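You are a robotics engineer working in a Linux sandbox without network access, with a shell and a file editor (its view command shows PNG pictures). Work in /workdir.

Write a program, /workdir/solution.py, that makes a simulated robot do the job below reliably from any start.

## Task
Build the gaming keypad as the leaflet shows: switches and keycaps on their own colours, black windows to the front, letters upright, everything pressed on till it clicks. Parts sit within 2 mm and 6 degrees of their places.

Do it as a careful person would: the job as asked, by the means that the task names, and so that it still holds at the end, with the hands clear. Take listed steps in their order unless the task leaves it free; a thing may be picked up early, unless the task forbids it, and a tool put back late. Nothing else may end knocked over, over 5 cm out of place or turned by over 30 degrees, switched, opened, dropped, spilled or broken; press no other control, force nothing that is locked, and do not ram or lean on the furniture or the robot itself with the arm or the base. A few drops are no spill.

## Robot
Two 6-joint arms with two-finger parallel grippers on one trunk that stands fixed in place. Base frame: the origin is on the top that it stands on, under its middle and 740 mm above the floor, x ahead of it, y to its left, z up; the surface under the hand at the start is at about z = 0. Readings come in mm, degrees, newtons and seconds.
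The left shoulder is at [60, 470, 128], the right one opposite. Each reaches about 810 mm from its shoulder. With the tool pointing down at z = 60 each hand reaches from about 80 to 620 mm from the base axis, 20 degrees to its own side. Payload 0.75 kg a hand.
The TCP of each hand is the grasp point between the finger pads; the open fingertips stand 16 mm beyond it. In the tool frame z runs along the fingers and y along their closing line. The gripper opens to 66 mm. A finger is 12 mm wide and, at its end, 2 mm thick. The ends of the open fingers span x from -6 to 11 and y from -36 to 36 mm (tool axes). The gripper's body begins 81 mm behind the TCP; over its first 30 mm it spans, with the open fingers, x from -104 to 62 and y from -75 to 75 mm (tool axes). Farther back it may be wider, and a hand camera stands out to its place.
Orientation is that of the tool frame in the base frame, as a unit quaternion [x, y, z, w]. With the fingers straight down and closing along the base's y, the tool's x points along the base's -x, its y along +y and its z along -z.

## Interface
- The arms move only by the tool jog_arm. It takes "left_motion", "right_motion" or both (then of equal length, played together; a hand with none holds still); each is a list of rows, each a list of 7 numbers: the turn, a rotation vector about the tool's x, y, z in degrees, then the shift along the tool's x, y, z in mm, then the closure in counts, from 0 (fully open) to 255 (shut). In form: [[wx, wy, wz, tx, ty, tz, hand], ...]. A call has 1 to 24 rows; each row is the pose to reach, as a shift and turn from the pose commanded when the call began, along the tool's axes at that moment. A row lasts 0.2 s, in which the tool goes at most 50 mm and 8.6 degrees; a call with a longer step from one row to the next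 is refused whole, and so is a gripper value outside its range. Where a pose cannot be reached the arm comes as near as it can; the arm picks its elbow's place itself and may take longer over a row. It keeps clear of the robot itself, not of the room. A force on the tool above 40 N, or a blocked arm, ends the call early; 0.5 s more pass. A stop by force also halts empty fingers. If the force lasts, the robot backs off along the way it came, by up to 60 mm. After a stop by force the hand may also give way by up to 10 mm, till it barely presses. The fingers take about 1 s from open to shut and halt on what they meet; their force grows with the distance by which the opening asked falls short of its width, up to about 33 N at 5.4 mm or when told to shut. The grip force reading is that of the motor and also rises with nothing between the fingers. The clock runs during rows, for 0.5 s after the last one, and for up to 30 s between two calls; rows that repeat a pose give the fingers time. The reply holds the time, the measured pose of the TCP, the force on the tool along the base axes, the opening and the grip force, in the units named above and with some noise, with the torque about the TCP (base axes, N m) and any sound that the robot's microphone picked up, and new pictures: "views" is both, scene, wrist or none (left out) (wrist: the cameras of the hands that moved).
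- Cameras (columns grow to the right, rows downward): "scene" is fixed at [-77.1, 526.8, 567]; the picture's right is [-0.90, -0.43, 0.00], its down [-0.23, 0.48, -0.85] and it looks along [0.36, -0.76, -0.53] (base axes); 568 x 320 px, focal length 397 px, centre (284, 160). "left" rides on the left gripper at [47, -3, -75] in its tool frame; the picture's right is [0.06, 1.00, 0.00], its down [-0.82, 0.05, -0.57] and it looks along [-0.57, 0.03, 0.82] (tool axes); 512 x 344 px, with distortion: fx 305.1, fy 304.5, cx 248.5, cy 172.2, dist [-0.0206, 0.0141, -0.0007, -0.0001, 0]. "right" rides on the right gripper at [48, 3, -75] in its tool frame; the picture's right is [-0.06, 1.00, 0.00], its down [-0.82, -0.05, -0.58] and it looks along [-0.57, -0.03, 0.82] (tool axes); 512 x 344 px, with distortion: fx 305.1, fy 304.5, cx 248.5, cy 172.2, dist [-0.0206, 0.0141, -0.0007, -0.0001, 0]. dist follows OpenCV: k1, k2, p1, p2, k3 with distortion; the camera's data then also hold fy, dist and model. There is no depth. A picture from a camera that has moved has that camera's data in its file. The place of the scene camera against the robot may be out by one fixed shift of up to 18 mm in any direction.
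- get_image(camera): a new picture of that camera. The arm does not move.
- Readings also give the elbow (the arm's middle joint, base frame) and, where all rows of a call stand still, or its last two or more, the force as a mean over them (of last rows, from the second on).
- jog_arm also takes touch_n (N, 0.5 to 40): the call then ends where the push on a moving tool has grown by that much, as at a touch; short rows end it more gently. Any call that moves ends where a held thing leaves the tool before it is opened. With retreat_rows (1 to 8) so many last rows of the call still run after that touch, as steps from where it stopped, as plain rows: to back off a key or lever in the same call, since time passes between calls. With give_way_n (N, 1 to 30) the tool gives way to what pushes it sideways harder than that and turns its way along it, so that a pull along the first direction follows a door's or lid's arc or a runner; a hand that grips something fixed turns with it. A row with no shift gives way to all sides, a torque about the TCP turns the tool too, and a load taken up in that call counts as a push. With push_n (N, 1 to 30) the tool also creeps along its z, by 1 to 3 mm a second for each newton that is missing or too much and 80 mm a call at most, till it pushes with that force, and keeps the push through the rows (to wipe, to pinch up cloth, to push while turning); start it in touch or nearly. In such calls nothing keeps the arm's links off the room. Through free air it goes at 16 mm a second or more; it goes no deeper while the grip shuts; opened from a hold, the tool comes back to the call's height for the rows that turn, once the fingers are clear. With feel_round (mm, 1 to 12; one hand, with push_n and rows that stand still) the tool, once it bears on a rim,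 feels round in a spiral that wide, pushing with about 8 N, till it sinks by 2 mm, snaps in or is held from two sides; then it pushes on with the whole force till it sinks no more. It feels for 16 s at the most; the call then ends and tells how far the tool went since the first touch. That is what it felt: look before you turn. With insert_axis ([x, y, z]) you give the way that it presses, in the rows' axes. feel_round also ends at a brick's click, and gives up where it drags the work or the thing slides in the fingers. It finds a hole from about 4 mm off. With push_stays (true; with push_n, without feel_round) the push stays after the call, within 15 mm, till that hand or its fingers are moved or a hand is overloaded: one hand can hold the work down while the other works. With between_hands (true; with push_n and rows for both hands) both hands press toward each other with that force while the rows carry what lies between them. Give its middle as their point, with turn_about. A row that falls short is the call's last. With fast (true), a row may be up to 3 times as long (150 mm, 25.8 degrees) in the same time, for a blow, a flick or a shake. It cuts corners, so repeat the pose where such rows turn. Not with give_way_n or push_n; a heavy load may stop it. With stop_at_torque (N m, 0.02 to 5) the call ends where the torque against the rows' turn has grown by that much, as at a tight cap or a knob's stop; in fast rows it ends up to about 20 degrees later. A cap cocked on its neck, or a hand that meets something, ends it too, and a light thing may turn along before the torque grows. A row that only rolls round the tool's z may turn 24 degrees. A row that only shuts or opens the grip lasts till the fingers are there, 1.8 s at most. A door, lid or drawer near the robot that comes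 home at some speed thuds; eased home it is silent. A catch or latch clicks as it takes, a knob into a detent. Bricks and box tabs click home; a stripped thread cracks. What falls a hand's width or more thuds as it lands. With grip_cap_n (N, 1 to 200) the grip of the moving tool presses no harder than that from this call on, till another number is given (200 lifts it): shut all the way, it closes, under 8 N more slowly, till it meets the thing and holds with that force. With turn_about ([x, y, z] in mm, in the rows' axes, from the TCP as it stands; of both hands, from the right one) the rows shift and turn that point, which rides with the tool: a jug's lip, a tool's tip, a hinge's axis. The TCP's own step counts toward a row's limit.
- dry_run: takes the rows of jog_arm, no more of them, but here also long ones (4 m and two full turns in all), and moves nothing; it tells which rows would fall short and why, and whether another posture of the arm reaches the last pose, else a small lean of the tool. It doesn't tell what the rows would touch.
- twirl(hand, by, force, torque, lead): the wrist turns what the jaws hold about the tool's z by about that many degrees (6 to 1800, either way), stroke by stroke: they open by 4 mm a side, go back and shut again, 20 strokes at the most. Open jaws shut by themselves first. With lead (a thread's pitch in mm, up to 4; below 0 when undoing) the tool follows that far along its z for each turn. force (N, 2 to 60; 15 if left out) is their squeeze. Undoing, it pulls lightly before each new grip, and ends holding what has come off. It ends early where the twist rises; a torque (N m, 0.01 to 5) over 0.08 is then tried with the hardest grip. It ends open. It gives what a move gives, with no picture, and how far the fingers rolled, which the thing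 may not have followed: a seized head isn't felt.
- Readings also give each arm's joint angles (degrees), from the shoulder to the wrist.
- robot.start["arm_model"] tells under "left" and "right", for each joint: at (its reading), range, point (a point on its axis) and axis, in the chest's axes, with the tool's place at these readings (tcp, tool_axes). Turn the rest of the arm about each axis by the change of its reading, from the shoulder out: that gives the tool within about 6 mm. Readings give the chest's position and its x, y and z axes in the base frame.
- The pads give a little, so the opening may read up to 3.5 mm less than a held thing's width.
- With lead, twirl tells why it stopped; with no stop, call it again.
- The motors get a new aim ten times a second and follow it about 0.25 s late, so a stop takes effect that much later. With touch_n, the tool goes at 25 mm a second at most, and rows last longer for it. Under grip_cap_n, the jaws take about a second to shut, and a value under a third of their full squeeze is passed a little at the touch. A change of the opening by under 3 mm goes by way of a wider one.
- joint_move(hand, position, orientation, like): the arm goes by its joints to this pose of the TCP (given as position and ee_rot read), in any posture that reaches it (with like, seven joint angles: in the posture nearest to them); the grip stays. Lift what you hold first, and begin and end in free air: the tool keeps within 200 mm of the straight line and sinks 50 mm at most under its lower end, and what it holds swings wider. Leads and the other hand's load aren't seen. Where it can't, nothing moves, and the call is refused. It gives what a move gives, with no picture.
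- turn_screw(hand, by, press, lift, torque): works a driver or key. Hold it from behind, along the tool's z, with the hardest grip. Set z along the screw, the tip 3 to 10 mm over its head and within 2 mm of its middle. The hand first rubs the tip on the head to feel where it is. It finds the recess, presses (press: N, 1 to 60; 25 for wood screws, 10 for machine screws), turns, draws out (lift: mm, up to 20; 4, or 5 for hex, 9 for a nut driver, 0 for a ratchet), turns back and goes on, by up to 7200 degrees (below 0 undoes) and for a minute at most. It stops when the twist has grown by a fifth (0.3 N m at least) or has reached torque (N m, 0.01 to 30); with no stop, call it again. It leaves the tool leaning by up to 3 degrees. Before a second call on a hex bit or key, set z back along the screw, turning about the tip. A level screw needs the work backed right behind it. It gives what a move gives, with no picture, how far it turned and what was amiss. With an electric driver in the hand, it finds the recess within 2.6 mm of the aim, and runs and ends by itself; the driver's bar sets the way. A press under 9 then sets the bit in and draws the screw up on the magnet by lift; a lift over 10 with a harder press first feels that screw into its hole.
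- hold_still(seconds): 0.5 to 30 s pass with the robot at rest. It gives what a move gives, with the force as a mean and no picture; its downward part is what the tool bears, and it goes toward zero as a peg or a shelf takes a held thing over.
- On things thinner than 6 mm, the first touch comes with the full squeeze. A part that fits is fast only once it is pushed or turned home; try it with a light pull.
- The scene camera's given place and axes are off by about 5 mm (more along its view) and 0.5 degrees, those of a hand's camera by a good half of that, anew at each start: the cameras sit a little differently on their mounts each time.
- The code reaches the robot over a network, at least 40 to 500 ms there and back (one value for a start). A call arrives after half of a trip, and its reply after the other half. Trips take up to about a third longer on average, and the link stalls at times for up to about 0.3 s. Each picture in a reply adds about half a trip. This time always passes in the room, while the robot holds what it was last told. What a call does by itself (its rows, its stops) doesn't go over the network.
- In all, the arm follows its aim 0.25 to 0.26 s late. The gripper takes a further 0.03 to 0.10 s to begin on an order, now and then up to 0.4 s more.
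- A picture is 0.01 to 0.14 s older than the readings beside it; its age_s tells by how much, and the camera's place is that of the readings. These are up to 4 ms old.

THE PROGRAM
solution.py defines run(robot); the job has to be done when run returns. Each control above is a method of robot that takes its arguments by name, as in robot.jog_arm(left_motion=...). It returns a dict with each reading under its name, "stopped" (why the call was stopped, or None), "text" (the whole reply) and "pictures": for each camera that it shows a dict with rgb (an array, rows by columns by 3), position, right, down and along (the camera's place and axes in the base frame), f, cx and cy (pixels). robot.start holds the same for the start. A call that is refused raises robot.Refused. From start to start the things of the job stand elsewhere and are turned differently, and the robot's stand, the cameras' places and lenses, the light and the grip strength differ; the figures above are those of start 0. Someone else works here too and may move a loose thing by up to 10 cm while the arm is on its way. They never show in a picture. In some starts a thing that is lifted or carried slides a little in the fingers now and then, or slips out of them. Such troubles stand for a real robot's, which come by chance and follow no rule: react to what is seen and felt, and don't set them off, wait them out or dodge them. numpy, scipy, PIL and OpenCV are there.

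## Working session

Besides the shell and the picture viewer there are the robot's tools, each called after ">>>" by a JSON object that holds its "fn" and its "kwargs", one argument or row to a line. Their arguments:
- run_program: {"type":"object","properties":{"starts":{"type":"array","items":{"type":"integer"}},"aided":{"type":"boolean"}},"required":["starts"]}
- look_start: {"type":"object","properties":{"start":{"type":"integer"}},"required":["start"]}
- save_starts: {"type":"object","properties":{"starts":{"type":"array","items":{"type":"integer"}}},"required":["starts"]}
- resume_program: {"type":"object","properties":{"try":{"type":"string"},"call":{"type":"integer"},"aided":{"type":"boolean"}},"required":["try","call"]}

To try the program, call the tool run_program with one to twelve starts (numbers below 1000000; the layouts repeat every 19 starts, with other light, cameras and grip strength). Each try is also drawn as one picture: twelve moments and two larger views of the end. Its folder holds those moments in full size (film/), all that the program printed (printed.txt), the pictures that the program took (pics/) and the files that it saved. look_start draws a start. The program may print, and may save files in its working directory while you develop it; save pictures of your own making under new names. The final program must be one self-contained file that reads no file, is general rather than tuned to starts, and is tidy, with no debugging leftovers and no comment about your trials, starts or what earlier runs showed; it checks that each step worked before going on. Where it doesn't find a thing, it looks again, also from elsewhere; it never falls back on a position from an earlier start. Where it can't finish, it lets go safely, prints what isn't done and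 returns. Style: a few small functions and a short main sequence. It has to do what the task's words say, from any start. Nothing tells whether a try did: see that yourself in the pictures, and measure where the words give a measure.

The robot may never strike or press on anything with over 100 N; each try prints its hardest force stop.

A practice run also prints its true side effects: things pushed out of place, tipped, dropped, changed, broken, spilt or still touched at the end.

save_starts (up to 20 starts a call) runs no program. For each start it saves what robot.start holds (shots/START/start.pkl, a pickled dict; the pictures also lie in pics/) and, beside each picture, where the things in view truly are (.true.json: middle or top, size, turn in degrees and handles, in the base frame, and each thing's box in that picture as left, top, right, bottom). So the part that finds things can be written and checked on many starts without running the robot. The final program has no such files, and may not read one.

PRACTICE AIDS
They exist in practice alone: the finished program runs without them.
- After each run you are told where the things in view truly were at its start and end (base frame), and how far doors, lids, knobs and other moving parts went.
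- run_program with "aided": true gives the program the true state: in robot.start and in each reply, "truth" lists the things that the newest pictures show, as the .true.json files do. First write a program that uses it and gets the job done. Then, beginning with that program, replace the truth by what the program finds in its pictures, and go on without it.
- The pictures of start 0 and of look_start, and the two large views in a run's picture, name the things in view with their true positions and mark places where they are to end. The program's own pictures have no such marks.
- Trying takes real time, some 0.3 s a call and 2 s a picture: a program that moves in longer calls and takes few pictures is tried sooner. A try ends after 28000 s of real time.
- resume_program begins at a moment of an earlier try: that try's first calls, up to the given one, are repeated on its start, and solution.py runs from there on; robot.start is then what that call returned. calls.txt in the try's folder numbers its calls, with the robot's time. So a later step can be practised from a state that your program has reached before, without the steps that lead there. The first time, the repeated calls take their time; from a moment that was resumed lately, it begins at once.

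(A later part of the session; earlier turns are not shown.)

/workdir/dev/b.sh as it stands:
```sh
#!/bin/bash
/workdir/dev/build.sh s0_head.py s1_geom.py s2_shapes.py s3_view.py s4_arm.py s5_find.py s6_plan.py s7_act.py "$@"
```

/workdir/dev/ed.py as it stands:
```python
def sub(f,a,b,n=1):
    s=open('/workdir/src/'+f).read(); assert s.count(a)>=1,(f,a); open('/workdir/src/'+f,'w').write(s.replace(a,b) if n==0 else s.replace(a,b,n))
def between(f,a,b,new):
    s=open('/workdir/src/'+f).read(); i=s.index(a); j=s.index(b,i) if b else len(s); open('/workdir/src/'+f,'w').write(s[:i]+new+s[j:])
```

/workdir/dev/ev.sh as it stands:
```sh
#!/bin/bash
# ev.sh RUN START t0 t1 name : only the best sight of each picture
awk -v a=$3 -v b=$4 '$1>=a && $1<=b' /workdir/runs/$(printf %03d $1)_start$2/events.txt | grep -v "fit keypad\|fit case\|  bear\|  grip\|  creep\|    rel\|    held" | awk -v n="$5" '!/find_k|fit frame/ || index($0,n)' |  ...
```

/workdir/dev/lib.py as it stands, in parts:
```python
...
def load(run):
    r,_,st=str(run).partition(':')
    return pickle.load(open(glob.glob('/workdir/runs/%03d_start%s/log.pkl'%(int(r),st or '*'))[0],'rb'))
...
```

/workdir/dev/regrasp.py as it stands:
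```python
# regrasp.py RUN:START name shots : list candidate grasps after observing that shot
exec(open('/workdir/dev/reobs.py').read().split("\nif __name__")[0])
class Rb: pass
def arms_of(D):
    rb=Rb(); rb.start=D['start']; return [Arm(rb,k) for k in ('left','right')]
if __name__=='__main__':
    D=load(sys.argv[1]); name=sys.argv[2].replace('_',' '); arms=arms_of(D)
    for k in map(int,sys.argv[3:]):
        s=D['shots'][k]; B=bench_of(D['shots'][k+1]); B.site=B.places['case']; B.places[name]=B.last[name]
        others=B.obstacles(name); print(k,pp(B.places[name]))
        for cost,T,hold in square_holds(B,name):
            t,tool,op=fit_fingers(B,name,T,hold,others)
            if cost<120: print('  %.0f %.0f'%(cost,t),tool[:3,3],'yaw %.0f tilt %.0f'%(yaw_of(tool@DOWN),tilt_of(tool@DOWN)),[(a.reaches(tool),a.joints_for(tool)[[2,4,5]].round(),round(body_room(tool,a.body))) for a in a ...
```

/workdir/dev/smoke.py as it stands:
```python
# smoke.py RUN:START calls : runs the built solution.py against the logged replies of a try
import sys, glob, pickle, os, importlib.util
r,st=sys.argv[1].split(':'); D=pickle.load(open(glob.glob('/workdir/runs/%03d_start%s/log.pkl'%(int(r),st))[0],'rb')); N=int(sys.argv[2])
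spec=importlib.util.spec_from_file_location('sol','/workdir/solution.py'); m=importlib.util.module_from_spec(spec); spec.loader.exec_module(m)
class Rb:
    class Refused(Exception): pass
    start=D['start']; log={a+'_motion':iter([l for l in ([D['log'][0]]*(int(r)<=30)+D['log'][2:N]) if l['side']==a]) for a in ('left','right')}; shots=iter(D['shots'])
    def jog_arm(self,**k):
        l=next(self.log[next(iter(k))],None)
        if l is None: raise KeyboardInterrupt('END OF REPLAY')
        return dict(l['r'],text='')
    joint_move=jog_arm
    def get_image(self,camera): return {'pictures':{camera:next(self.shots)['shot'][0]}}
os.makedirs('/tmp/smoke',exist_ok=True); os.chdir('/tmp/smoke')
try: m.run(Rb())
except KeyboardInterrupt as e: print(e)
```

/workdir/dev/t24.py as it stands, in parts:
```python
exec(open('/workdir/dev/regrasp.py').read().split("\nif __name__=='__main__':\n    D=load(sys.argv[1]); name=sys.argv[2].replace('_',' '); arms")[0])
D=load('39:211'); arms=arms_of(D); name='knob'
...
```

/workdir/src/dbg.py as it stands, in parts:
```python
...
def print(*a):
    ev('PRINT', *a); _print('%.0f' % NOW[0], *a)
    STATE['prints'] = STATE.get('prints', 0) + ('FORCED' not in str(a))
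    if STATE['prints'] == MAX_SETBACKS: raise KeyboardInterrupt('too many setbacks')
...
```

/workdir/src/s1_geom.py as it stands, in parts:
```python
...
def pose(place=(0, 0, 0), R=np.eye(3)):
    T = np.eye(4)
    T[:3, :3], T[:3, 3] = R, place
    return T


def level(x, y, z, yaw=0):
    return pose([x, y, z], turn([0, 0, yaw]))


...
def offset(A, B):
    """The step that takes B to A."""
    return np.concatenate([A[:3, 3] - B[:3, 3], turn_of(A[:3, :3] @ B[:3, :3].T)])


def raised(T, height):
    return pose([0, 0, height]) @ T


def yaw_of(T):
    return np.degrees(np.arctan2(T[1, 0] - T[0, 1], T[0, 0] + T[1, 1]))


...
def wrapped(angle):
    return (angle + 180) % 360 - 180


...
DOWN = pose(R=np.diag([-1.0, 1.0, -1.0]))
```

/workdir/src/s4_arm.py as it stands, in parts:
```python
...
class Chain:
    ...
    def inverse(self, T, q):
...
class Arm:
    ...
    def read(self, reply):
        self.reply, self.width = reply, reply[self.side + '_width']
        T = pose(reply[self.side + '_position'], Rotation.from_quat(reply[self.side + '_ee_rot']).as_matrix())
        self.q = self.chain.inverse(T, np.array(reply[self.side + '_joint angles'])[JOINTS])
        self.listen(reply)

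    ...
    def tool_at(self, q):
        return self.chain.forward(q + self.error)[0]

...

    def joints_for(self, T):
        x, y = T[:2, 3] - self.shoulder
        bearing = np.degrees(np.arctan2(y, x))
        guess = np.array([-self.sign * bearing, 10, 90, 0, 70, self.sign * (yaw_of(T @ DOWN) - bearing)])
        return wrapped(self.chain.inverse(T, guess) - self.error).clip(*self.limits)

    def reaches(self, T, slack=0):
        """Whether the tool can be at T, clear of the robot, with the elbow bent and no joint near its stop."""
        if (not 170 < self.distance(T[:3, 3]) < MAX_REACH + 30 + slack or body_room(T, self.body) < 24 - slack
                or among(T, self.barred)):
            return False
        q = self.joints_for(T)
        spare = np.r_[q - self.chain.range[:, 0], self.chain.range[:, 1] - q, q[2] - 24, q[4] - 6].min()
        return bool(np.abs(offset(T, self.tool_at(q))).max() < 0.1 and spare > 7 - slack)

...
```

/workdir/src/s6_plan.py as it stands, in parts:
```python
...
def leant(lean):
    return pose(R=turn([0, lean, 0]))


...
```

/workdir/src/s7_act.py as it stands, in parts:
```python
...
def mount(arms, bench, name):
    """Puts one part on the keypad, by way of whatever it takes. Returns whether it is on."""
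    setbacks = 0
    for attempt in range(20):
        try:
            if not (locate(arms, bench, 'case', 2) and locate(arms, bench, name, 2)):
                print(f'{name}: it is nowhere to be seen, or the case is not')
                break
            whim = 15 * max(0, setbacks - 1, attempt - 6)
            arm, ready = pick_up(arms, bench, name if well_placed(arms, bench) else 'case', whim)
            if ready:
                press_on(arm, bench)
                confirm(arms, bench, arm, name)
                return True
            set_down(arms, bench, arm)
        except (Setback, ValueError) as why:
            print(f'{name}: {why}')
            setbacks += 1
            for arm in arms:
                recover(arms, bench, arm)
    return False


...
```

View /workdir/my/m.png

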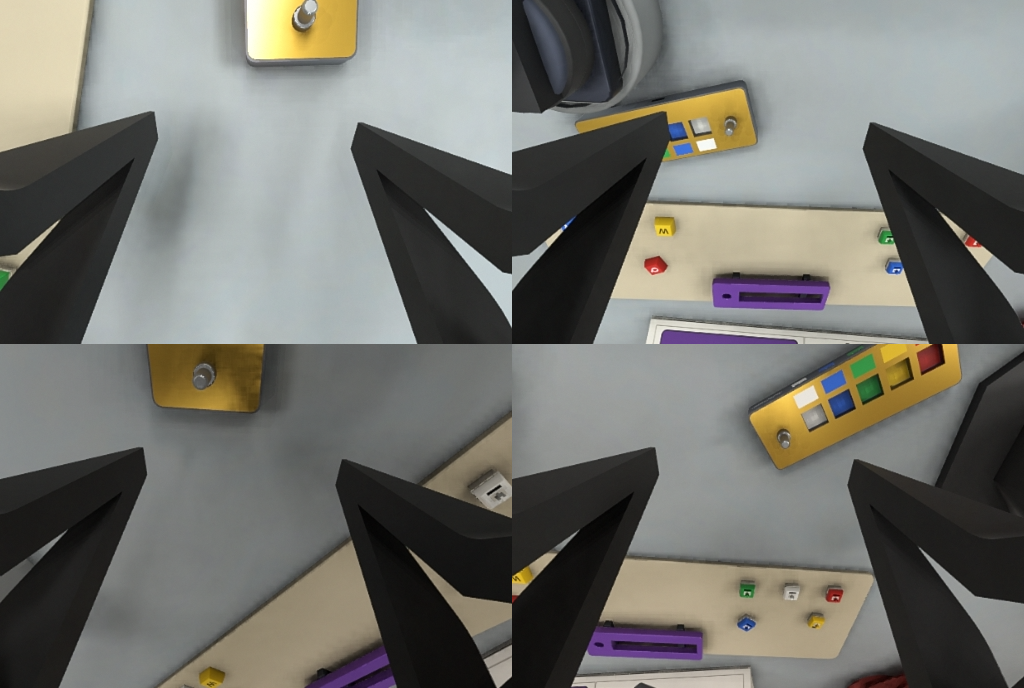

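```bash
cd /workdir; python3 - <<'E'
exec(open('dev/ed.py').read())
between('s4_arm.py','    def joints_for(self, T):','    def reaches(','''    def solve(self, T):
        """The joint angles for a pose of the tool, and whether they get it there."""
        x, y = T[:2, 3] - self.shoulder
        bearing = np.degrees(np.arctan2(y, x))
        guess = np.array([-self.sign * bearing, 10, 90, 0, 70, self.sign * (yaw_of(T @ DOWN) - bearing)])
        q = wrapped(self.chain.inverse(T, guess) - self.error).clip(*self.limits)
        return q, np.abs(offset(T, self.tool_at(q))).max() < 0.1

    def joints_for(self, T):
        """The joint angles that bring the tool nearest to a pose."""
        q, exact = self.solve(T)
        return q if exact else least_squares(lambda q: offset(T, self.tool_at(q)), q, bounds=self.limits).x

''')
sub('s4_arm.py','''        q = self.joints_for(T)
        spare =''','''        q, exact = self.solve(T)
        spare =''')
sub('s4_arm.py',"return bool(np.abs(offset(T, self.tool_at(q))).max() < 0.1 and spare > 7 - slack)","return bool(exact and spare > 7 - slack)")
E
dev/b.sh dbg.py
cat > dev/t25.py <<'E'
exec(open('/workdir/dev/regrasp.py').read().split("\nif __name__=='__main__':\n    D=load(sys.argv[1]); name=sys.argv[2].replace('_',' '); arms")[0])
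D=load('40:241'); arms=arms_of(D); a=arms[0]
T=a.tool_at(np.array([85,50.4,51.8,-1.6,99.4,-4.9]))
for r in (0,20,40,60,80,120,160):
    G=raised(T,r); t=time.process_time(); q=a.joints_for(G); t=time.process_time()-t
    print(r,a.solve(G)[0],q,offset(a.tool_at(q),G),'%.3f'%t)
rng=np.random.default_rng(0); bad=0; n=0; worst=[]
for k in range(1500):
    a=arms[k%2]; T=level(rng.uniform(0,380),rng.uniform(-300,300),20,rng.uniform(-180,180))@leant(rng.uniform(-42,30))@DOWN
    if not a.reaches(T,4): continue
    n+=1; q0=a.joints_for(T)
    for G in (raised(T,60),raised(T,130),T@pose([0,0,-55])):
        q,e=a.solve(G)
        if not e:
            bad+=1; q2=a.joints_for(G); worst.append((np.linalg.norm(offset(a.tool_at(q),G)[:3]),np.linalg.norm(offset(a.tool_at(q2),G)[:3]),np.abs(offset(a.tool_at(q2),G)[3:]).max(),np.abs(q2-q0).max(),np.abs(q2-q0).argmax()))
w=np.array(worst); print(n,bad,np.percentile(w,[50,90,100],axis=0)); print(w[np.argsort(-w[:,3])[:8]])
E
python3 dev/t25.py
```

```text
built
0 [85.  50.4 51.8 -1.6 99.4 -4.9] [85.  50.4 51.8 -1.6 99.4 -4.9] [-0.  0. -0.  0.  0.  0.] 0.003
20 [ 85.    49.3   50.    -1.62 102.29  -4.98] [ 85.    49.3   50.    -1.62 102.29  -4.98] [-0.  0. -0.  0.  0.  0.] 0.003
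40 [ 85.    48.48  47.71  -1.64 105.41  -5.07] [ 85.    48.48  47.71  -1.64 105.41  -5.07] [-0.  0. -0.  0.  0.  0.] 0.003
60 [ 85.    47.96  44.85  -1.67 108.79  -5.17] [ 85.    47.96  44.85  -1.67 108.79  -5.17] [-0.  0. -0.  0.  0.  0.] 0.003
80 [ 85.    47.84  41.25  -1.71 112.5   -5.29] [ 85.    47.84  41.25  -1.71 112.5   -5.29] [-0.  0. -0.  0.  0.  0.] 0.003
120 [ 85.    49.57  30.3   -1.85 121.71  -5.61] [ 85.    49.57  30.3   -1.85 121.71  -5.61] [-0.  0. -0.  0.  0.  0.] 0.003
160 [ 85.    54.53  20.    -2.12 122.    -6.09] [ 85.04  45.53  29.18  -1.98 122.    -5.79] [-0.08  1.06 -0.69 -4.86 -0.49 -0.17] 0.048
678 60 [[39.49  0.7   2.23 17.22  2.  ]
 [68.09  2.06  6.41 27.68  4.  ]
 [89.63  2.46 10.41 34.25  4.  ]]
[[ 0.01  0.25  1.23 34.25  4.  ]
 [ 6.9   0.05  0.15 30.73  2.  ]
 [29.42  0.15  0.45 30.1   2.  ]
 [80.62  0.23  0.66 29.12  2.  ]
 [68.3   0.24  0.81 29.09  2.  ]
 [ 8.34  0.29  0.84 29.08  2.  ]
 [13.18  0.47  1.16 27.52  2.  ]
 [32.81  0.57  1.8  27.19  2.  ]]
```

```bash
cd /workdir; mkdir -p bak/h && cp src/*.py bak/h/; python3 dev/smoke.py 40:242 60 | tail -3
```

```text
KeyboardInterrupt: END OF REPLAY

t 187 cpu 66 shots 20 calls 60
```

>>> {"fn": "run_program", "kwargs": {
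  "starts": [241,244,245,246,247,248,250,251,252,253,254,260]
}}

```text
start 241: the program ran to its end; ended at 1127 s after 483 calls; force stops 0; side effects: none; picture: runs/041_start241/film.png
truly, at the start (base frame, mm): keypad case middle [74.0, 116.0, 17.0], turned 101.0 degrees; red key switch middle [183.0, 341.0, 14.0], turned -90.0 degrees; yellow key switch middle [230.0, 318.0, 14.0], turned -90.0 degrees; green key switch middle [183.0, 251.0, 14.0], turned -90.0 degrees; blue key switch middle [230.0, 273.0, 14.0], turned -90.0 degrees; white key switch middle [183.0, 296.0, 14.0], turned -90.0 degrees; red keycap middle [244.0, 13.0, 11.0], turned 24.0 degrees; yellow keycap middle [183.0, 31.0, 11.0], turned -90.0 degrees; green keycap middle [230.0, -36.0, 11.0], turned -90.0 degrees; blue keycap middle [183.0, -59.0, 11.0], turned -90.0 degrees; white keycap middle [183.0, -14.0, 11.0], turned -90.0 degrees; keypad top frame middle [282.0, 141.0, 17.0], turned -90.0 degrees; volume knob middle [250.0, -78.0, 14.0], turned -100.0 degrees; modular power supply middle [260.0, -555.0, 76.0], turned -90.0 degrees; yellow power lead middle [358.0, -452.0, 3.0]; blue power lead middle [321.0, -376.0, 3.0]
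truly, at the end (base frame, mm): keypad case middle [114.0, 2.0, 17.0], turned -90.0 degrees; green key switch middle [114.0, 14.0, 19.0], turned -90.0 degrees; red keycap middle [114.0, 52.0, 28.0], turned -88.0 degrees; yellow keycap middle [114.0, 33.0, 28.0], turned -90.0 degrees; green keycap middle [114.0, 14.0, 28.0], turned -91.0 degrees; blue keycap middle [114.0, -5.0, 28.0], turned -91.0 degrees; white keycap middle [114.0, -24.0, 28.0], turned -91.0 degrees; keypad top frame middle [114.0, 2.0, 20.0], turned -90.0 degrees; volume knob middle [114.0, -48.0, 32.0], turned -27.0 degrees; blue plug middle [179.0, -356.0, 6.0], turned 90.0 degrees; blue plug middle [179.0, -396.0, 6.0], turned 90.0 degrees; blue power lead middle [321.0, -376.0, 3.0]; yellow plug middle [179.0, -432.0, 6.0], turned 90.0 degrees; yellow plug middle [179.0, -472.0, 6.0], turned 90.0 degrees; modular power supply middle [260.0, -555.0, 76.0], turned -90.0 degrees; yellow power lead middle [358.0, -452.0, 3.0]
215 yellow switch: the fingers closed to 0.1 mm and do not hold the yellow switch
387 blue switch: stopped in row 8 (left hand): the held thing left the tool; the commanded pose is now the measured one
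455 blue switch: stopped in row 23 (right hand): the held thing left the tool; the commanded pose is now the measured one
1127 the keypad is built
t 1127 cpu 151 shots 107 calls 378

start 244: the program ran to its end; ended at 1205 s after 589 calls; force stops 0; side effects: none; picture: runs/041_start244/film.png
truly, at the start (base frame, mm): keypad case middle [209.0, 90.0, 22.0], turned -35.0 degrees; red key switch middle [208.0, 302.0, 14.0], turned -43.0 degrees; yellow key switch middle [272.0, 280.0, 14.0], turned -91.0 degrees; green key switch middle [224.0, 214.0, 14.0], turned -91.0 degrees; blue key switch middle [271.0, 235.0, 14.0], turned -91.0 degrees; white key switch middle [225.0, 259.0, 14.0], turned -91.0 degrees; red keycap middle [266.0, -29.0, 11.0], turned -91.0 degrees; yellow keycap middle [200.0, 0.0, 11.0], turned -105.0 degrees; green keycap middle [265.0, -74.0, 11.0], turned -91.0 degrees; blue keycap middle [217.0, -96.0, 11.0], turned -91.0 degrees; white keycap middle [218.0, -51.0, 11.0], turned -91.0 degrees; keypad top frame middle [321.0, 102.0, 17.0], turned -91.0 degrees; volume knob middle [136.0, -145.0, 8.0], turned -3.0 degrees; keypad leaflet middle [511.0, 118.0, 133.0], turned -81.0 degrees; small beige work board middle [277.0, 103.0, 7.0], turned -91.0 degrees; red t-shirt middle [463.0, 463.0, 44.0]
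truly, at the end (base frame, mm): keypad case middle [118.0, 5.0, 17.0], turned -92.0 degrees; green key switch middle [119.0, 17.0, 19.0], turned -93.0 degrees; red keycap middle [120.0, 55.0, 28.0], turned -91.0 degrees; yellow keycap middle [119.0, 36.0, 28.0], turned -91.0 degrees; green keycap middle [119.0, 17.0, 28.0], turned -91.0 degrees; blue keycap middle [118.0, -2.0, 28.0], turned -92.0 degrees; white keycap middle [117.0, -21.0, 28.0], turned -93.0 degrees; keypad top frame middle [118.0, 5.0, 20.0], turned -92.0 degrees; volume knob middle [116.0, -45.0, 32.0], turned 44.0 degrees; blue plug middle [229.0, -406.0, 6.0], turned 90.0 degrees; blue plug middle [229.0, -446.0, 6.0], turned 90.0 degrees; yellow plug middle [229.0, -482.0, 6.0], turned 90.0 degrees; blue power lead middle [371.0, -426.0, 3.0]; yellow plug middle [229.0, -522.0, 6.0], turned 90.0 degrees; small beige work board middle [277.0, 103.0, 7.0], turned -91.0 degrees; red t-shirt middle [463.0, 463.0, 44.0]
160 red switch: stopped in row 8 (left hand): the held thing left the tool; the commanded pose is now the measured one
340 yellow switch: it has slipped out of the fingers
1205 the keypad is built
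t 1205 cpu 265 shots 132 calls 459

start 245: the program ran to its end; ended at 756 s after 369 calls; force stops 0; side effects: none; picture: runs/041_start245/film.png
truly, at the start (base frame, mm): keypad case middle [96.0, 235.0, 17.0], turned -160.0 degrees; red key switch middle [184.0, 144.0, 14.0], turned -95.0 degrees; yellow key switch middle [229.0, 117.0, 14.0], turned -95.0 degrees; green key switch middle [177.0, 54.0, 14.0], turned -95.0 degrees; blue key switch middle [226.0, 73.0, 14.0], turned -95.0 degrees; white key switch middle [192.0, 104.0, 14.0], turned -126.0 degrees; red keycap middle [205.0, -191.0, 11.0], turned -95.0 degrees; yellow keycap middle [160.0, -165.0, 11.0], turned -95.0 degrees; green keycap middle [201.0, -235.0, 11.0], turned -95.0 degrees; blue keycap middle [153.0, -255.0, 11.0], turned -95.0 degrees; white keycap middle [156.0, -210.0, 11.0], turned -95.0 degrees; keypad top frame middle [267.0, -63.0, 17.0], turned -95.0 degrees; volume knob middle [170.0, -131.0, 14.0], turned -141.0 degrees; keypad leaflet middle [479.0, -103.0, 133.0], turned -89.0 degrees; red t-shirt middle [413.0, 312.0, 44.0]; small beige work board middle [223.0, -60.0, 7.0], turned -95.0 degrees
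truly, at the end (base frame, mm): keypad case middle [110.0, -36.0, 17.0], turned -94.0 degrees; green key switch middle [111.0, -24.0, 19.0], turned -95.0 degrees; blue key switch middle [109.0, -43.0, 19.0], turned -95.0 degrees; white key switch middle [108.0, -62.0, 19.0], turned -95.0 degrees; red keycap middle [113.0, 14.0, 28.0], turned -94.0 degrees; yellow keycap middle [112.0, -5.0, 28.0], turned -94.0 degrees; green keycap middle [111.0, -24.0, 28.0], turned -95.0 degrees; blue keycap middle [109.0, -43.0, 28.0], turned -95.0 degrees; white keycap middle [108.0, -62.0, 28.0], turned -95.0 degrees; keypad top frame middle [110.0, -36.0, 20.0], turned -94.0 degrees; volume knob middle [106.0, -86.0, 32.0], turned -126.0 degrees; red t-shirt middle [413.0, 312.0, 44.0]; small beige work board middle [223.0, -60.0, 7.0], turned -95.0 degrees; blue power lead middle [321.0, -576.0, 3.0]; keypad leaflet middle [479.0, -103.0, 133.0], turned -89.0 degrees; yellow power lead middle [358.0, -652.0, 3.0]
756 the keypad is built
t 756 cpu 99 shots 88 calls 283

start 246: the program ran to its end; ended at 723 s after 367 calls; force stops 0; side effects: none; picture: runs/041_start246/film.png
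truly, at the start (base frame, mm): keypad case middle [111.0, -28.0, 17.0], turned -100.0 degrees; red key switch middle [223.0, 309.0, 14.0], turned -91.0 degrees; yellow key switch middle [270.0, 285.0, 14.0], turned -91.0 degrees; green key switch middle [222.0, 219.0, 14.0], turned -91.0 degrees; blue key switch middle [269.0, 240.0, 14.0], turned -91.0 degrees; white key switch middle [223.0, 264.0, 14.0], turned -91.0 degrees; red keycap middle [266.0, -24.0, 11.0], turned -91.0 degrees; yellow keycap middle [219.0, -1.0, 11.0], turned -91.0 degrees; green keycap middle [265.0, -69.0, 11.0], turned -91.0 degrees; blue keycap middle [218.0, -91.0, 11.0], turned -91.0 degrees; white keycap middle [218.0, -46.0, 11.0], turned -91.0 degrees; keypad top frame middle [320.0, 108.0, 17.0], turned -91.0 degrees; volume knob middle [127.0, -186.0, 8.0], turned -159.0 degrees; keypad leaflet middle [523.0, 132.0, 133.0], turned -91.0 degrees; small beige work board middle [276.0, 108.0, 7.0], turned -91.0 degrees; blue power lead middle [371.0, -426.0, 3.0]
truly, at the end (base frame, mm): keypad case middle [112.0, -27.0, 17.0], turned -99.0 degrees; green key switch middle [114.0, -16.0, 19.0], turned -99.0 degrees; red keycap middle [120.0, 22.0, 28.0], turned -99.0 degrees; yellow keycap middle [117.0, 3.0, 28.0], turned -98.0 degrees; green keycap middle [114.0, -16.0, 28.0], turned -99.0 degrees; blue keycap middle [110.0, -34.0, 28.0], turned -100.0 degrees; white keycap middle [107.0, -53.0, 28.0], turned -100.0 degrees; keypad top frame middle [112.0, -27.0, 20.0], turned -99.0 degrees; volume knob middle [104.0, -77.0, 32.0], turned -155.0 degrees; blue plug middle [229.0, -406.0, 6.0], turned 90.0 degrees; blue plug middle [229.0, -446.0, 6.0], turned 90.0 degrees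; yellow plug middle [229.0, -482.0, 6.0], turned 90.0 degrees; blue power lead middle [371.0, -426.0, 3.0]; yellow plug middle [229.0, -522.0, 6.0], turned 90.0 degrees; small beige work board middle [276.0, 108.0, 7.0], turned -91.0 degrees; red t-shirt middle [463.0, 462.0, 44.0]
723 the keypad is built
t 723 cpu 93 shots 87 calls 282

start 247: the program ran to its end; ended at 1341 s after 578 calls; force stops 0; side effects: none; picture: runs/041_start247/film.png
truly, at the start (base frame, mm): keypad case middle [188.0, -46.0, 20.0], turned -70.0 degrees; red key switch middle [228.0, 162.0, 14.0], turned -91.0 degrees; yellow key switch middle [265.0, 152.0, 14.0], turned -85.0 degrees; green key switch middle [227.0, 72.0, 14.0], turned -91.0 degrees; blue key switch middle [274.0, 93.0, 14.0], turned -91.0 degrees; white key switch middle [227.0, 117.0, 14.0], turned -91.0 degrees; red keycap middle [257.0, -176.0, 11.0], turned -136.0 degrees; yellow keycap middle [224.0, -148.0, 11.0], turned -91.0 degrees; green keycap middle [270.0, -216.0, 11.0], turned -91.0 degrees; blue keycap middle [208.0, -240.0, 11.0], turned 57.0 degrees; white keycap middle [223.0, -193.0, 11.0], turned -91.0 degrees; keypad top frame middle [324.0, -39.0, 17.0], turned -91.0 degrees; small beige work board middle [280.0, -39.0, 7.0], turned -91.0 degrees; keypad leaflet middle [513.0, -55.0, 133.0], turned -95.0 degrees; red t-shirt middle [463.0, 313.0, 44.0]; blue power lead middle [371.0, -576.0, 3.0]
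truly, at the end (base frame, mm): keypad case middle [221.0, -35.0, 23.0], turned -91.0 degrees; green key switch middle [222.0, -23.0, 25.0], turned -90.0 degrees; blue key switch middle [221.0, -42.0, 25.0], turned -91.0 degrees; white key switch middle [221.0, -61.0, 25.0], turned -91.0 degrees; red keycap middle [222.0, 15.0, 34.0], turned -91.0 degrees; yellow keycap middle [222.0, -4.0, 34.0], turned -92.0 degrees; green keycap middle [222.0, -23.0, 34.0], turned -92.0 degrees; blue keycap middle [221.0, -42.0, 34.0], turned -91.0 degrees; white keycap middle [221.0, -61.0, 34.0], turned -92.0 degrees; keypad top frame middle [221.0, -35.0, 26.0], turned -91.0 degrees; volume knob middle [220.0, -85.0, 38.0], turned 179.0 degrees; red t-shirt middle [463.0, 313.0, 44.0]; blue plug middle [229.0, -556.0, 6.0], turned 90.0 degrees; blue plug middle [229.0, -596.0, 6.0], turned 90.0 degrees; blue power lead middle [371.0, -576.0, 3.0]; yellow plug middle [229.0, -632.0, 6.0], turned 90.0 degrees
105 red switch: stopped in row 9 (right hand): the held thing left the tool; the commanded pose is now the measured one
430 white switch: stopped in row 9 (left hand): the held thing left the tool; the commanded pose is now the measured one
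722 white switch: stopped in row 16 (right hand): the held thing left the tool; the commanded pose is now the measured one
1341 the keypad is built
t 1341 cpu 331 shots 134 calls 446

start 248: the program ran to its end; ended at 1022 s after 446 calls; force stops 0; side effects: none; picture: runs/041_start248/film.png
truly, at the start (base frame, mm): keypad case middle [107.0, 77.0, 17.0], turned -104.0 degrees; red key switch middle [225.0, 300.0, 14.0], turned -90.0 degrees; yellow key switch middle [286.0, 282.0, 14.0], turned -78.0 degrees; green key switch middle [225.0, 210.0, 14.0], turned -90.0 degrees; blue key switch middle [272.0, 232.0, 14.0], turned -90.0 degrees; white key switch middle [225.0, 255.0, 14.0], turned -90.0 degrees; red keycap middle [272.0, -32.0, 11.0], turned -90.0 degrees; yellow keycap middle [225.0, -10.0, 11.0], turned -90.0 degrees; green keycap middle [272.0, -77.0, 11.0], turned -90.0 degrees; blue keycap middle [225.0, -100.0, 11.0], turned -90.0 degrees; white keycap middle [225.0, -55.0, 11.0], turned -90.0 degrees; keypad top frame middle [324.0, 100.0, 17.0], turned -90.0 degrees; volume knob middle [270.0, -178.0, 8.0], turned 50.0 degrees; small beige work board middle [280.0, 100.0, 7.0], turned -90.0 degrees; keypad leaflet middle [517.0, 79.0, 133.0], turned -90.0 degrees; red t-shirt middle [463.0, 462.0, 44.0]
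truly, at the end (base frame, mm): keypad case middle [129.0, -12.0, 17.0], turned -90.0 degrees; green key switch middle [129.0, 0.0, 19.0], turned -91.0 degrees; red keycap middle [129.0, 38.0, 28.0], turned -90.0 degrees; yellow keycap middle [129.0, 19.0, 28.0], turned -90.0 degrees; green keycap middle [129.0, 0.0, 28.0], turned -90.0 degrees; blue keycap middle [129.0, -20.0, 28.0], turned -91.0 degrees; white keycap middle [129.0, -39.0, 28.0], turned -90.0 degrees; keypad top frame middle [129.0, -12.0, 20.0], turned -90.0 degrees; volume knob middle [129.0, -62.0, 32.0], turned 46.0 degrees; blue plug middle [229.0, -406.0, 6.0], turned 90.0 degrees; blue plug middle [229.0, -446.0, 6.0], turned 90.0 degrees; yellow plug middle [229.0, -482.0, 6.0], turned 90.0 degrees; blue power lead middle [371.0, -426.0, 3.0]; yellow plug middle [229.0, -522.0, 6.0], turned 90.0 degrees; red t-shirt middle [463.0, 462.0, 44.0]; small beige work board middle [280.0, 100.0, 7.0], turned -90.0 degrees
210 yellow switch: the fingers closed to 0.0 mm and do not hold the yellow switch
881 frame: stopped in row 9 (left hand): the held thing left the tool; the commanded pose is now the measured one
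1022 the keypad is built
t 1022 cpu 107 shots 98 calls 350

start 250: the program ran to its end; ended at 1456 s after 603 calls; force stops 0; side effects: none; picture: runs/041_start250/film.png
truly, at the start (base frame, mm): keypad case middle [244.0, 55.0, 23.0], turned -89.0 degrees; red key switch middle [222.0, 255.0, 14.0], turned -89.0 degrees; yellow key switch middle [269.0, 233.0, 14.0], turned -89.0 degrees; green key switch middle [224.0, 165.0, 14.0], turned -89.0 degrees; blue key switch middle [270.0, 188.0, 14.0], turned -89.0 degrees; white key switch middle [208.0, 214.0, 14.0], turned -9.0 degrees; red keycap middle [277.0, -76.0, 11.0], turned -89.0 degrees; yellow keycap middle [228.0, -42.0, 11.0], turned 96.0 degrees; green keycap middle [278.0, -121.0, 11.0], turned -89.0 degrees; blue keycap middle [231.0, -145.0, 11.0], turned -89.0 degrees; white keycap middle [213.0, -105.0, 11.0], turned -148.0 degrees; keypad top frame middle [325.0, 57.0, 17.0], turned -89.0 degrees; volume knob middle [280.0, 150.0, 14.0], turned 176.0 degrees; small beige work board middle [281.0, 56.0, 7.0], turned -89.0 degrees; keypad leaflet middle [528.0, 73.0, 133.0], turned -96.0 degrees; red t-shirt middle [463.0, 412.0, 44.0]
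truly, at the end (base frame, mm): keypad case middle [114.0, 3.0, 17.0], turned -89.0 degrees; red keycap middle [112.0, 52.0, 28.0], turned -89.0 degrees; yellow keycap middle [113.0, 33.0, 28.0], turned -88.0 degrees; green keycap middle [113.0, 14.0, 28.0], turned -89.0 degrees; blue keycap middle [114.0, -5.0, 28.0], turned -89.0 degrees; white keycap middle [114.0, -24.0, 28.0], turned -91.0 degrees; keypad top frame middle [114.0, 3.0, 20.0], turned -89.0 degrees; volume knob middle [115.0, -47.0, 32.0], turned 163.0 degrees; blue power lead middle [371.0, -476.0, 3.0]; red t-shirt middle [463.0, 412.0, 44.0]; small beige work board middle [282.0, 56.0, 7.0], turned -89.0 degrees; keypad leaflet middle [528.0, 73.0, 133.0], turned -96.0 degrees
151 red switch: it has slipped out of the fingers
437 blue switch: stopped in row 5 (left hand): the held thing left the tool; the commanded pose is now the measured one
668 white switch: stopped in row 9 (left hand): the held thing left the tool; the commanded pose is now the measured one
1161 white cap: stopped in row 5 (right hand): the held thing left the tool; the commanded pose is now the measured one
1456 the keypad is built
t 1456 cpu 281 shots 139 calls 466

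start 251: the program ran to its end; ended at 756 s after 410 calls; force stops 0; side effects: none; picture: runs/041_start251/film.png
truly, at the start (base frame, mm): keypad case middle [101.0, 108.0, 17.0], turned 26.0 degrees; red key switch middle [227.0, 197.0, 14.0], turned -92.0 degrees; yellow key switch middle [273.0, 173.0, 14.0], turned -92.0 degrees; green key switch middle [235.0, 121.0, 14.0], turned 18.0 degrees; blue key switch middle [272.0, 128.0, 14.0], turned -92.0 degrees; white key switch middle [226.0, 152.0, 14.0], turned -92.0 degrees; red keycap middle [264.0, -136.0, 11.0], turned -92.0 degrees; yellow keycap middle [218.0, -113.0, 11.0], turned -92.0 degrees; green keycap middle [263.0, -181.0, 11.0], turned -92.0 degrees; blue keycap middle [215.0, -203.0, 11.0], turned -92.0 degrees; white keycap middle [216.0, -158.0, 11.0], turned -92.0 degrees; keypad top frame middle [320.0, -6.0, 17.0], turned -92.0 degrees; volume knob middle [238.0, -4.0, 14.0], turned 170.0 degrees; keypad leaflet middle [488.0, 40.0, 133.0], turned -93.0 degrees; small beige work board middle [276.0, -4.0, 7.0], turned -92.0 degrees; red t-shirt middle [463.0, 363.0, 44.0]
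truly, at the end (base frame, mm): keypad case middle [119.0, -4.0, 17.0], turned -92.0 degrees; green key switch middle [119.0, 8.0, 19.0], turned -93.0 degrees; blue key switch middle [119.0, -11.0, 19.0], turned -92.0 degrees; white key switch middle [118.0, -30.0, 19.0], turned -92.0 degrees; red keycap middle [121.0, 46.0, 28.0], turned -92.0 degrees; yellow keycap middle [120.0, 27.0, 28.0], turned -92.0 degrees; green keycap middle [119.0, 8.0, 28.0], turned -93.0 degrees; blue keycap middle [119.0, -11.0, 28.0], turned -93.0 degrees; white keycap middle [118.0, -30.0, 28.0], turned -93.0 degrees; keypad top frame middle [119.0, -4.0, 20.0], turned -92.0 degrees; volume knob middle [117.0, -54.0, 32.0], turned -175.0 degrees; blue plug middle [229.0, -506.0, 6.0], turned 90.0 degrees; red t-shirt middle [463.0, 363.0, 44.0]; blue plug middle [229.0, -546.0, 6.0], turned 90.0 degrees; blue power lead middle [371.0, -526.0, 3.0]; yellow plug middle [229.0, -582.0, 6.0], turned 90.0 degrees
220 green switch: the green switch is not where it was seen
756 the keypad is built
t 756 cpu 117 shots 94 calls 318

start 252: the program ran to its end; ended at 1224 s after 566 calls; force stops 0; side effects: none; picture: runs/041_start252/film.png
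truly, at the start (base frame, mm): keypad case middle [98.0, 152.0, 17.0], turned 110.0 degrees; red key switch middle [225.0, 300.0, 14.0], turned -90.0 degrees; yellow key switch middle [272.0, 277.0, 14.0], turned -90.0 degrees; green key switch middle [220.0, 192.0, 14.0], turned 96.0 degrees; blue key switch middle [272.0, 232.0, 14.0], turned -90.0 degrees; white key switch middle [225.0, 255.0, 14.0], turned -90.0 degrees; red keycap middle [272.0, -32.0, 11.0], turned -90.0 degrees; yellow keycap middle [231.0, -1.0, 11.0], turned -139.0 degrees; green keycap middle [272.0, -77.0, 11.0], turned -90.0 degrees; blue keycap middle [225.0, -100.0, 11.0], turned -90.0 degrees; white keycap middle [225.0, -55.0, 11.0], turned -90.0 degrees; keypad top frame middle [324.0, 100.0, 17.0], turned -90.0 degrees; volume knob middle [335.0, -45.0, 14.0], turned -33.0 degrees; small beige work board middle [280.0, 100.0, 7.0], turned -90.0 degrees; keypad leaflet middle [493.0, 99.0, 133.0], turned -88.0 degrees; red t-shirt middle [463.0, 462.0, 44.0]
truly, at the end (base frame, mm): keypad case middle [117.0, 6.0, 17.0], turned -89.0 degrees; green key switch middle [117.0, 18.0, 19.0], turned -89.0 degrees; red keycap middle [116.0, 56.0, 28.0], turned -89.0 degrees; yellow keycap middle [117.0, 37.0, 28.0], turned -89.0 degrees; green keycap middle [117.0, 18.0, 28.0], turned -91.0 degrees; blue keycap middle [117.0, -1.0, 28.0], turned -91.0 degrees; white keycap middle [117.0, -20.0, 28.0], turned -89.0 degrees; keypad top frame middle [117.0, 6.0, 20.0], turned -89.0 degrees; volume knob middle [117.0, -44.0, 32.0], turned -61.0 degrees; blue plug middle [229.0, -406.0, 6.0], turned 90.0 degrees; blue plug middle [229.0, -446.0, 6.0], turned 90.0 degrees; yellow plug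 middle [229.0, -482.0, 6.0], turned 90.0 degrees; blue power lead middle [371.0, -426.0, 3.0]; yellow plug middle [229.0, -522.0, 6.0], turned 90.0 degrees; red t-shirt middle [463.0, 462.0, 44.0]; small beige work board middle [280.0, 100.0, 7.0], turned -90.0 degrees
141 red switch: stopped in row 19 (left hand): the held thing left the tool; the commanded pose is now the measured one
423 green switch: stopped in row 6 (left hand): the held thing left the tool; the commanded pose is now the measured one
476 green switch: the green switch is not where it was seen
741 white switch: stopped in row 12 (left hand): the held thing left the tool; the commanded pose is now the measured one
1224 the keypad is built
t 1224 cpu 253 shots 128 calls 440

start 253: the program ran to its end; ended at 739 s after 399 calls; force stops 0; side effects: none; picture: runs/041_start253/film.png
truly, at the start (base frame, mm): keypad case middle [142.0, -139.0, 17.0], turned -83.0 degrees; red key switch middle [225.0, 309.0, 14.0], turned -89.0 degrees; yellow key switch middle [272.0, 287.0, 14.0], turned -89.0 degrees; green key switch middle [226.0, 219.0, 14.0], turned -89.0 degrees; blue key switch middle [273.0, 242.0, 14.0], turned -89.0 degrees; white key switch middle [226.0, 264.0, 14.0], turned -89.0 degrees; red keycap middle [295.0, -5.0, 11.0], turned 94.0 degrees; yellow keycap middle [231.0, -1.0, 11.0], turned -89.0 degrees; green keycap middle [279.0, -67.0, 11.0], turned -89.0 degrees; blue keycap middle [245.0, -98.0, 11.0], turned 15.0 degrees; white keycap middle [232.0, -46.0, 11.0], turned -89.0 degrees; keypad top frame middle [328.0, 111.0, 17.0], turned -89.0 degrees; volume knob middle [126.0, 146.0, 8.0], turned 140.0 degrees; small beige work board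 middle [284.0, 110.0, 7.0], turned -89.0 degrees; keypad leaflet middle [532.0, 127.0, 133.0], turned -81.0 degrees; blue power lead middle [371.0, -426.0, 3.0]
truly, at the end (base frame, mm): keypad case middle [113.0, 17.0, 17.0], turned -89.0 degrees; red keycap middle [112.0, 67.0, 28.0], turned -88.0 degrees; yellow keycap middle [112.0, 48.0, 28.0], turned -88.0 degrees; green keycap middle [113.0, 29.0, 28.0], turned -88.0 degrees; blue keycap middle [113.0, 10.0, 28.0], turned -89.0 degrees; white keycap middle [113.0, -9.0, 28.0], turned -89.0 degrees; keypad top frame middle [113.0, 17.0, 20.0], turned -89.0 degrees; volume knob middle [114.0, -33.0, 32.0], turned 124.0 degrees; blue plug middle [229.0, -406.0, 6.0], turned 90.0 degrees; blue power lead middle [371.0, -426.0, 3.0]; small beige work board middle [284.0, 110.0, 7.0], turned -89.0 degrees; red t-shirt middle [463.0, 463.0, 44.0]; yellow power lead middle [409.0, -502.0, 3.0]; keypad leaflet middle [532.0, 127.0, 133.0], turned -81.0 degrees
739 the keypad is built
t 739 cpu 93 shots 90 calls 311

start 254: the program ran to its end; ended at 926 s after 438 calls; force stops 0; side effects: none; picture: runs/041_start254/film.png
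truly, at the start (base frame, mm): keypad case middle [93.0, 180.0, 17.0], turned 103.0 degrees; red key switch middle [215.0, 306.0, 14.0], turned -89.0 degrees; yellow key switch middle [262.0, 283.0, 14.0], turned -89.0 degrees; green key switch middle [216.0, 216.0, 14.0], turned -89.0 degrees; blue key switch middle [263.0, 238.0, 14.0], turned -89.0 degrees; white key switch middle [228.0, 253.0, 14.0], turned -145.0 degrees; red keycap middle [274.0, -34.0, 11.0], turned -117.0 degrees; yellow keycap middle [218.0, -4.0, 11.0], turned -89.0 degrees; green keycap middle [266.0, -71.0, 11.0], turned -89.0 degrees; blue keycap middle [220.0, -94.0, 11.0], turned -89.0 degrees; white keycap middle [219.0, -49.0, 11.0], turned -89.0 degrees; keypad top frame middle [316.0, 107.0, 17.0], turned -89.0 degrees; volume knob middle [316.0, 233.0, 14.0], turned 168.0 degrees; yellow power lead middle [408.0, -502.0, 3.0]; modular power supply middle [310.0, -605.0, 76.0], turned -90.0 degrees; blue power lead middle [371.0, -426.0, 3.0]
truly, at the end (base frame, mm): keypad case middle [119.0, 12.0, 17.0], turned -90.0 degrees; red keycap middle [118.0, 62.0, 28.0], turned -90.0 degrees; yellow keycap middle [118.0, 43.0, 28.0], turned -90.0 degrees; green keycap middle [118.0, 24.0, 28.0], turned -90.0 degrees; blue keycap middle [119.0, 5.0, 28.0], turned -89.0 degrees; white keycap middle [119.0, -14.0, 28.0], turned -91.0 degrees; keypad top frame middle [119.0, 12.0, 20.0], turned -89.0 degrees; volume knob middle [119.0, -38.0, 32.0], turned 158.0 degrees; blue plug middle [229.0, -406.0, 6.0], turned 90.0 degrees; blue plug middle [229.0, -446.0, 6.0], turned 90.0 degrees; yellow plug middle [229.0, -482.0, 6.0], turned 90.0 degrees; blue power lead middle [371.0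, -426.0, 3.0]; yellow plug middle [229.0, -522.0, 6.0], turned 90.0 degrees; small beige work board middle [272.0, 106.0, 7.0], turned -89.0 degrees; red t-shirt middle [463.0, 462.0, 44.0]; modular power supply middle [310.0, -605.0, 76.0], turned -90.0 degrees
926 the keypad is built
t 926 cpu 156 shots 99 calls 341

start 260: the program ran to its end; ended at 703 s after 388 calls; force stops 0; side effects: none; picture: runs/041_start260/film.png
truly, at the start (base frame, mm): keypad case middle [74.0, 116.0, 17.0], turned 101.0 degrees; red key switch middle [183.0, 341.0, 14.0], turned -90.0 degrees; green key switch middle [183.0, 251.0, 14.0], turned -90.0 degrees; white key switch middle [183.0, 296.0, 14.0], turned -90.0 degrees; red keycap middle [244.0, 13.0, 11.0], turned 24.0 degrees; yellow keycap middle [183.0, 31.0, 11.0], turned -90.0 degrees; green keycap middle [230.0, -36.0, 11.0], turned -90.0 degrees; blue keycap middle [183.0, -59.0, 11.0], turned -90.0 degrees; white keycap middle [183.0, -14.0, 11.0], turned -90.0 degrees; keypad top frame middle [282.0, 141.0, 17.0], turned -90.0 degrees; volume knob middle [250.0, -78.0, 14.0], turned -100.0 degrees; modular power supply middle [260.0, -555.0, 76.0], turned -90.0 degrees; yellow power lead middle [358.0, -452.0, 3.0]; blue power lead middle [321.0, -376.0, 3.0]; yellow plug middle [179.0, -472.0, 6.0], turned 90.0 degrees; keypad leaflet middle [482.0, 186.0, 133.0], turned -96.0 degrees
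truly, at the end (base frame, mm): keypad case middle [117.0, 0.0, 17.0], turned -90.0 degrees; yellow keycap middle [117.0, 31.0, 28.0], turned -90.0 degrees; green keycap middle [117.0, 12.0, 28.0], turned -90.0 degrees; blue keycap middle [117.0, -7.0, 28.0], turned -90.0 degrees; white keycap middle [116.0, -26.0, 28.0], turned -91.0 degrees; keypad top frame middle [117.0, 0.0, 20.0], turned -91.0 degrees; volume knob middle [116.0, -50.0, 32.0], turned -25.0 degrees; blue power lead middle [321.0, -376.0, 3.0]; yellow plug middle [179.0, -472.0, 6.0], turned 90.0 degrees; modular power supply middle [260.0, -555.0, 76.0], turned -90.0 degrees; yellow power lead middle [358.0, -452.0, 3.0]; small beige work board middle [238.0, 141.0, 7.0], turned -90.0 degrees; red t-shirt middle [413.0, 512.0, 44.0]; keypad leaflet middle [482.0, 186.0, 133.0], turned -96.0 degrees
703 the keypad is built
t 703 cpu 102 shots 92 calls 298
```

```bash
cd /workdir; cat dev/spins.py | head -30; OMP_NUM_THREADS=1 timeout 560 python3 dev/spins.py runs/041_start260 runs/041_start247 runs/041_start244 runs/041_start250 runs/041_start252 runs/041_start241 2>&1 | cut -c1-200
```

```text
# margins of the right quarter turn, in the shot before gripping and in the one after pressing
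exec(open('/workdir/dev/reobs.py').read().rsplit('if __name__',1)[0])
import re
def margins(v,name,T):
    ts=[]
    for spin in (0,90,180,270):
        s=v.fit(SHAPES[name],T@level(0,0,0,spin),(1,1,.5,2,2,3),v.known,reaches=(3,2)); ts.append((v.resemblance(SHAPES[name],s.pose)[0],s.score))
    ts=np.array(ts); tr=ts@[1,.4]; return tr[0]-tr[1:].max(), ts[0,1]-ts[1:,1].max()
for d in sys.argv[1:]:
    D=pickle.load(open(d+'/log.pkl','rb')); ev=open(d+'/events.txt').read().split('\n'); out=[]
    for i,l in enumerate(ev):
        m=re.search(r'confirm (\w+ (switch|cap))',l)
        if m:
            k=int(next(re.search(r'#(\d+)',x).group(1) for x in ev[i::-1] if '#' in x)); s=D['shots'][k]; name=m.group(1)
            v=getview(s); B=bench_of(s); B.site=B.places['case']; K=see_keypad(v,B,keypad_shape(B.built+[name]),20).pose
            v.known=[(B.keypad,K)]
            out.append('%.2f/%.2f'%margins(v,name,K@seat_of(name)))
    print(d[-3:],*out,flush=True)
260 0.17/0.10 0.25/0.09 0.10/0.06 0.21/0.09 0.50/0.12 0.20/0.22 0.34/0.18 0.26/0.11 0.31/0.24 0.40/0.20
247 0.10/0.05 0.25/0.07 0.10/0.02 0.20/0.09 0.75/0.12 0.24/0.11 0.31/0.18 0.29/0.09 0.26/0.18 0.38/0.21
244 0.16/0.12 0.42/0.09 0.09/0.14 0.15/0.12 0.40/0.15 0.13/0.13 0.27/0.13 0.25/0.13 0.28/0.23 0.40/0.25
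250 0.09/0.05 0.18/0.08 0.05/0.05 0.09/0.04 0.87/0.14 0.27/0.15 0.37/0.16 0.30/0.14 0.31/0.23 0.43/0.22
252 0.20/0.10 0.31/0.11 0.14/0.12 0.23/0.12 0.50/0.15 0.17/0.16 0.32/0.15 0.29/0.16 0.32/0.23 0.44/0.26
241 0.13/0.09 0.22/0.11 0.10/0.12 0.21/0.11 0.44/0.15 0.15/0.14 0.33/0.14 0.25/0.17 0.32/0.24 0.41/0.19
```

```bash
cd /workdir; dev/ev.sh 41 247 428 860 "white switch" | grep -v " fit \|best_spin" | cut -c1-90 | head -70
```

```text
 430 ! left stopped in row 9 (left hand): the held thing left the tool; the commanded pose
 430 PRINT white switch: stopped in row 9 (left hand): the held thing left the tool; the c
 439 #46 right [155 -58 152 y0 t0] w 66.0
 439 white switch [368 -165 8 y-168 t117] 0.67 0.50
 470 #47 right [270 -58 151 y-179 t0] w 66.0
 470 white switch [89 -91 10 y170 t101] 0.94 0.81
 470 grasp white switch right [88 -91 25 y171 t20] cost 237 open 33
 483 #48 right [100 -90 58 y171 t19] w 66.0
 483 white switch [85 -91 8 y-10 t100] 0.76 0.78
 483 grasp white switch right [85 -91 24 y168 t20] cost 172 open 33
 497 #49 right [84 -89 25 y168 t20] w 33.0
 501 #50 right [84 -90 25 y168 t20] w 14.0
 503 took [ -3 14 -19 -91 -92 -50]
 503 shelf white switch [153 -130 6 y-90 t80]
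 524 #51 right [91 -129 153 y-0 t1] w 65.8
 524 white switch [150 -125 4 y-3 t94] 1.08 0.79
 524 grasp white switch right [157 -125 19 y-2 t5] cost 190 open 33
 533 #52 right [158 -123 51 y-2 t4] w 65.8
 533 white switch [145 -126 11 y-95 t92] 1.06 0.78
 533 grasp white switch right [153 -125 25 y-3 t5] cost 130 open 33
 548 #53 right [154 -124 26 y-3 t5] w 32.6
 555 #54 right [153 -126 25 y-3 t6] w 14.1
 557 took [ -3. -15 -11 67 -65 69]
 557 shelf white switch [152 -130 7 y-89 t45]
 574 #55 right [97 -128 154 y0 t0] w 66.2
 574 white switch [169 -129 6 y-95 t93] 1.13 0.85
 574 grasp white switch right [177 -128 21 y-1 t6] cost 194 open 33
 585 #56 right [179 -126 52 y-1 t6] w 66.2
 585 white switch [166 -129 10 y83 t92] 1.01 0.69
 585 grasp white switch right [174 -128 24 y-1 t7] cost 135 open 33
 600 #57 right [174 -127 25 y-1 t7] w 32.9
 603 #58 right [173 -127 25 y-1 t7] w 14.3
 605 took [ -2 -15. -11 68 -66. 69]
 605 shelf white switch [152 -130 7 y-89 t45]
 622 #59 right [96 -129 153 y0 t0] w 65.3
 622 white switch [170 -129 6 y-94 t93] 1.11 0.82
 622 grasp white switch right [178 -129 21 y-1 t5] cost 192 open 33
 633 #60 right [180 -126 54 y-1 t5] w 65.3
 633 white switch [166 -130 10 y-97 t92] 0.99 0.68
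 633 grasp white switch right [175 -130 20 y2 t5] cost 128 open 33
 646 #61 right [175 -129 21 y2 t5] w 33.2
 653 #62 right [173 -129 23 y2 t4] w 14.4
 655 took [ 3. 15 -13 -69 69. 68]
 655 shelf white switch [167 -140 7 y-89 t48]
 680 #63 right [106 -139 149 y0 t0] w 65.6
 680 white switch [179 -135 0 y-177 t6] 1.16 0.71
 680 grasp white switch right [182 -135 19 y2 t0] cost 3 open 33
 690 #64 right [182 -135 52 y2 t0] w 65.6
 690 white switch [175 -136 3 y179 t1] 1.19 0.75
 690 grasp white switch right [178 -136 22 y-0 t0] cost -59 open 33
 706 felt True floor 0 calls 5 tips 0 [-0.2, -1.5, 10]
 706 #65 right [179 -135 17 y0 t0] w 33.6
 716 #66 right [176 -135 24 y-0 t0] w 14.0
 718 took [ 0 -0. 0 -0 -0 0]
 722 ! right stopped in row 16 (right hand): the held thing left the tool; the commanded p
 722 PRINT white switch: stopped in row 16 (right hand): the held thing left the tool; the
 727 #67 right [156 -64 142 y-0 t1] w 66.1
 727 white switch [363 -203 12 y77 t93] 0.69 0.45
 765 #68 right [274 -62 142 y179 t1] w 66.1
 765 white switch [99 -28 8 y-22 t140] 0.83 0.60
 787 #69 right [215 -122 145 y90 t0] w 66.1
 787 white switch [221 -58 30 y-16 t122] 0.86 0.69
 787 grasp white switch right [219 -52 41 y90 t0] cost 408 open 38
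 807 #70 right [219 -54 69 y89 t0] w 66.1
 807 white switch [220 -59 32 y-179 t126] 0.89 0.76
 807 grasp white switch right [218 -54 43 y90 t0] cost 264 open 38
 820 #71 right [216 -54 41 y89 t0] w 39.0
 823 #72 right [216 -54 41 y89 t0] w 14.5
 825 took [ 4. -8 -21 132. -24 47]
 825 shelf white switch [158 -130 9 y27 t89]
```

```bash
cd /workdir; python3 - <<'E'
import glob,re,collections
rows=[]
for f in glob.glob('runs/0[234]*/events.txt'):
    r=int(f[5:8])
    if r not in (27,39,40,41): continue
    txt=open(f).read().split('=====')[1:]
    for part in txt:
        n=len(re.findall(r' shelf | PRINT (?!the keypad|clearing)',part))+1
        rows.append((n,f[5:-11],part.split('\n')[0]))
print(sorted(collections.Counter(n for n,*_ in rows).items())); print(sorted(rows)[-8:])
E
python3 - <<'E'
import cv2,glob
fs=sorted(glob.glob('/workdir/runs/041_start260/film/*')); print(fs[-4:])
E
```

```text
[(1, 478), (2, 58), (3, 13), (4, 14), (5, 6), (6, 1), (7, 3), (9, 1), (10, 2)]
[(5, '041_start252', ' red switch'), (6, '027_start205', ' yellow switch'), (7, '027_start199', ' yellow switch'), (7, '039_start227', ' red switch'), (7, '041_start244', ' yellow switch'), (9, '041_start247', ' white switch'), (10, '039_start1921', ' red switch'), (10, '040_start241', ' red switch')]
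['/workdir/runs/041_start260/film/08_387s.png', '/workdir/runs/041_start260/film/09_477s.png', '/workdir/runs/041_start260/film/10_591s.png', '/workdir/runs/041_start260/film/11_703s.png']
```

```bash
cd /workdir; python3 - <<'E'
exec(open('dev/ed.py').read())
sub('s7_act.py','for attempt in range(20):','for attempt in range(30):')
import cv2
im=cv2.imread('runs/041_start260/film.png'); cv2.imwrite('my/m.png',im[400:,:])
E
```

```text
(no output)
```

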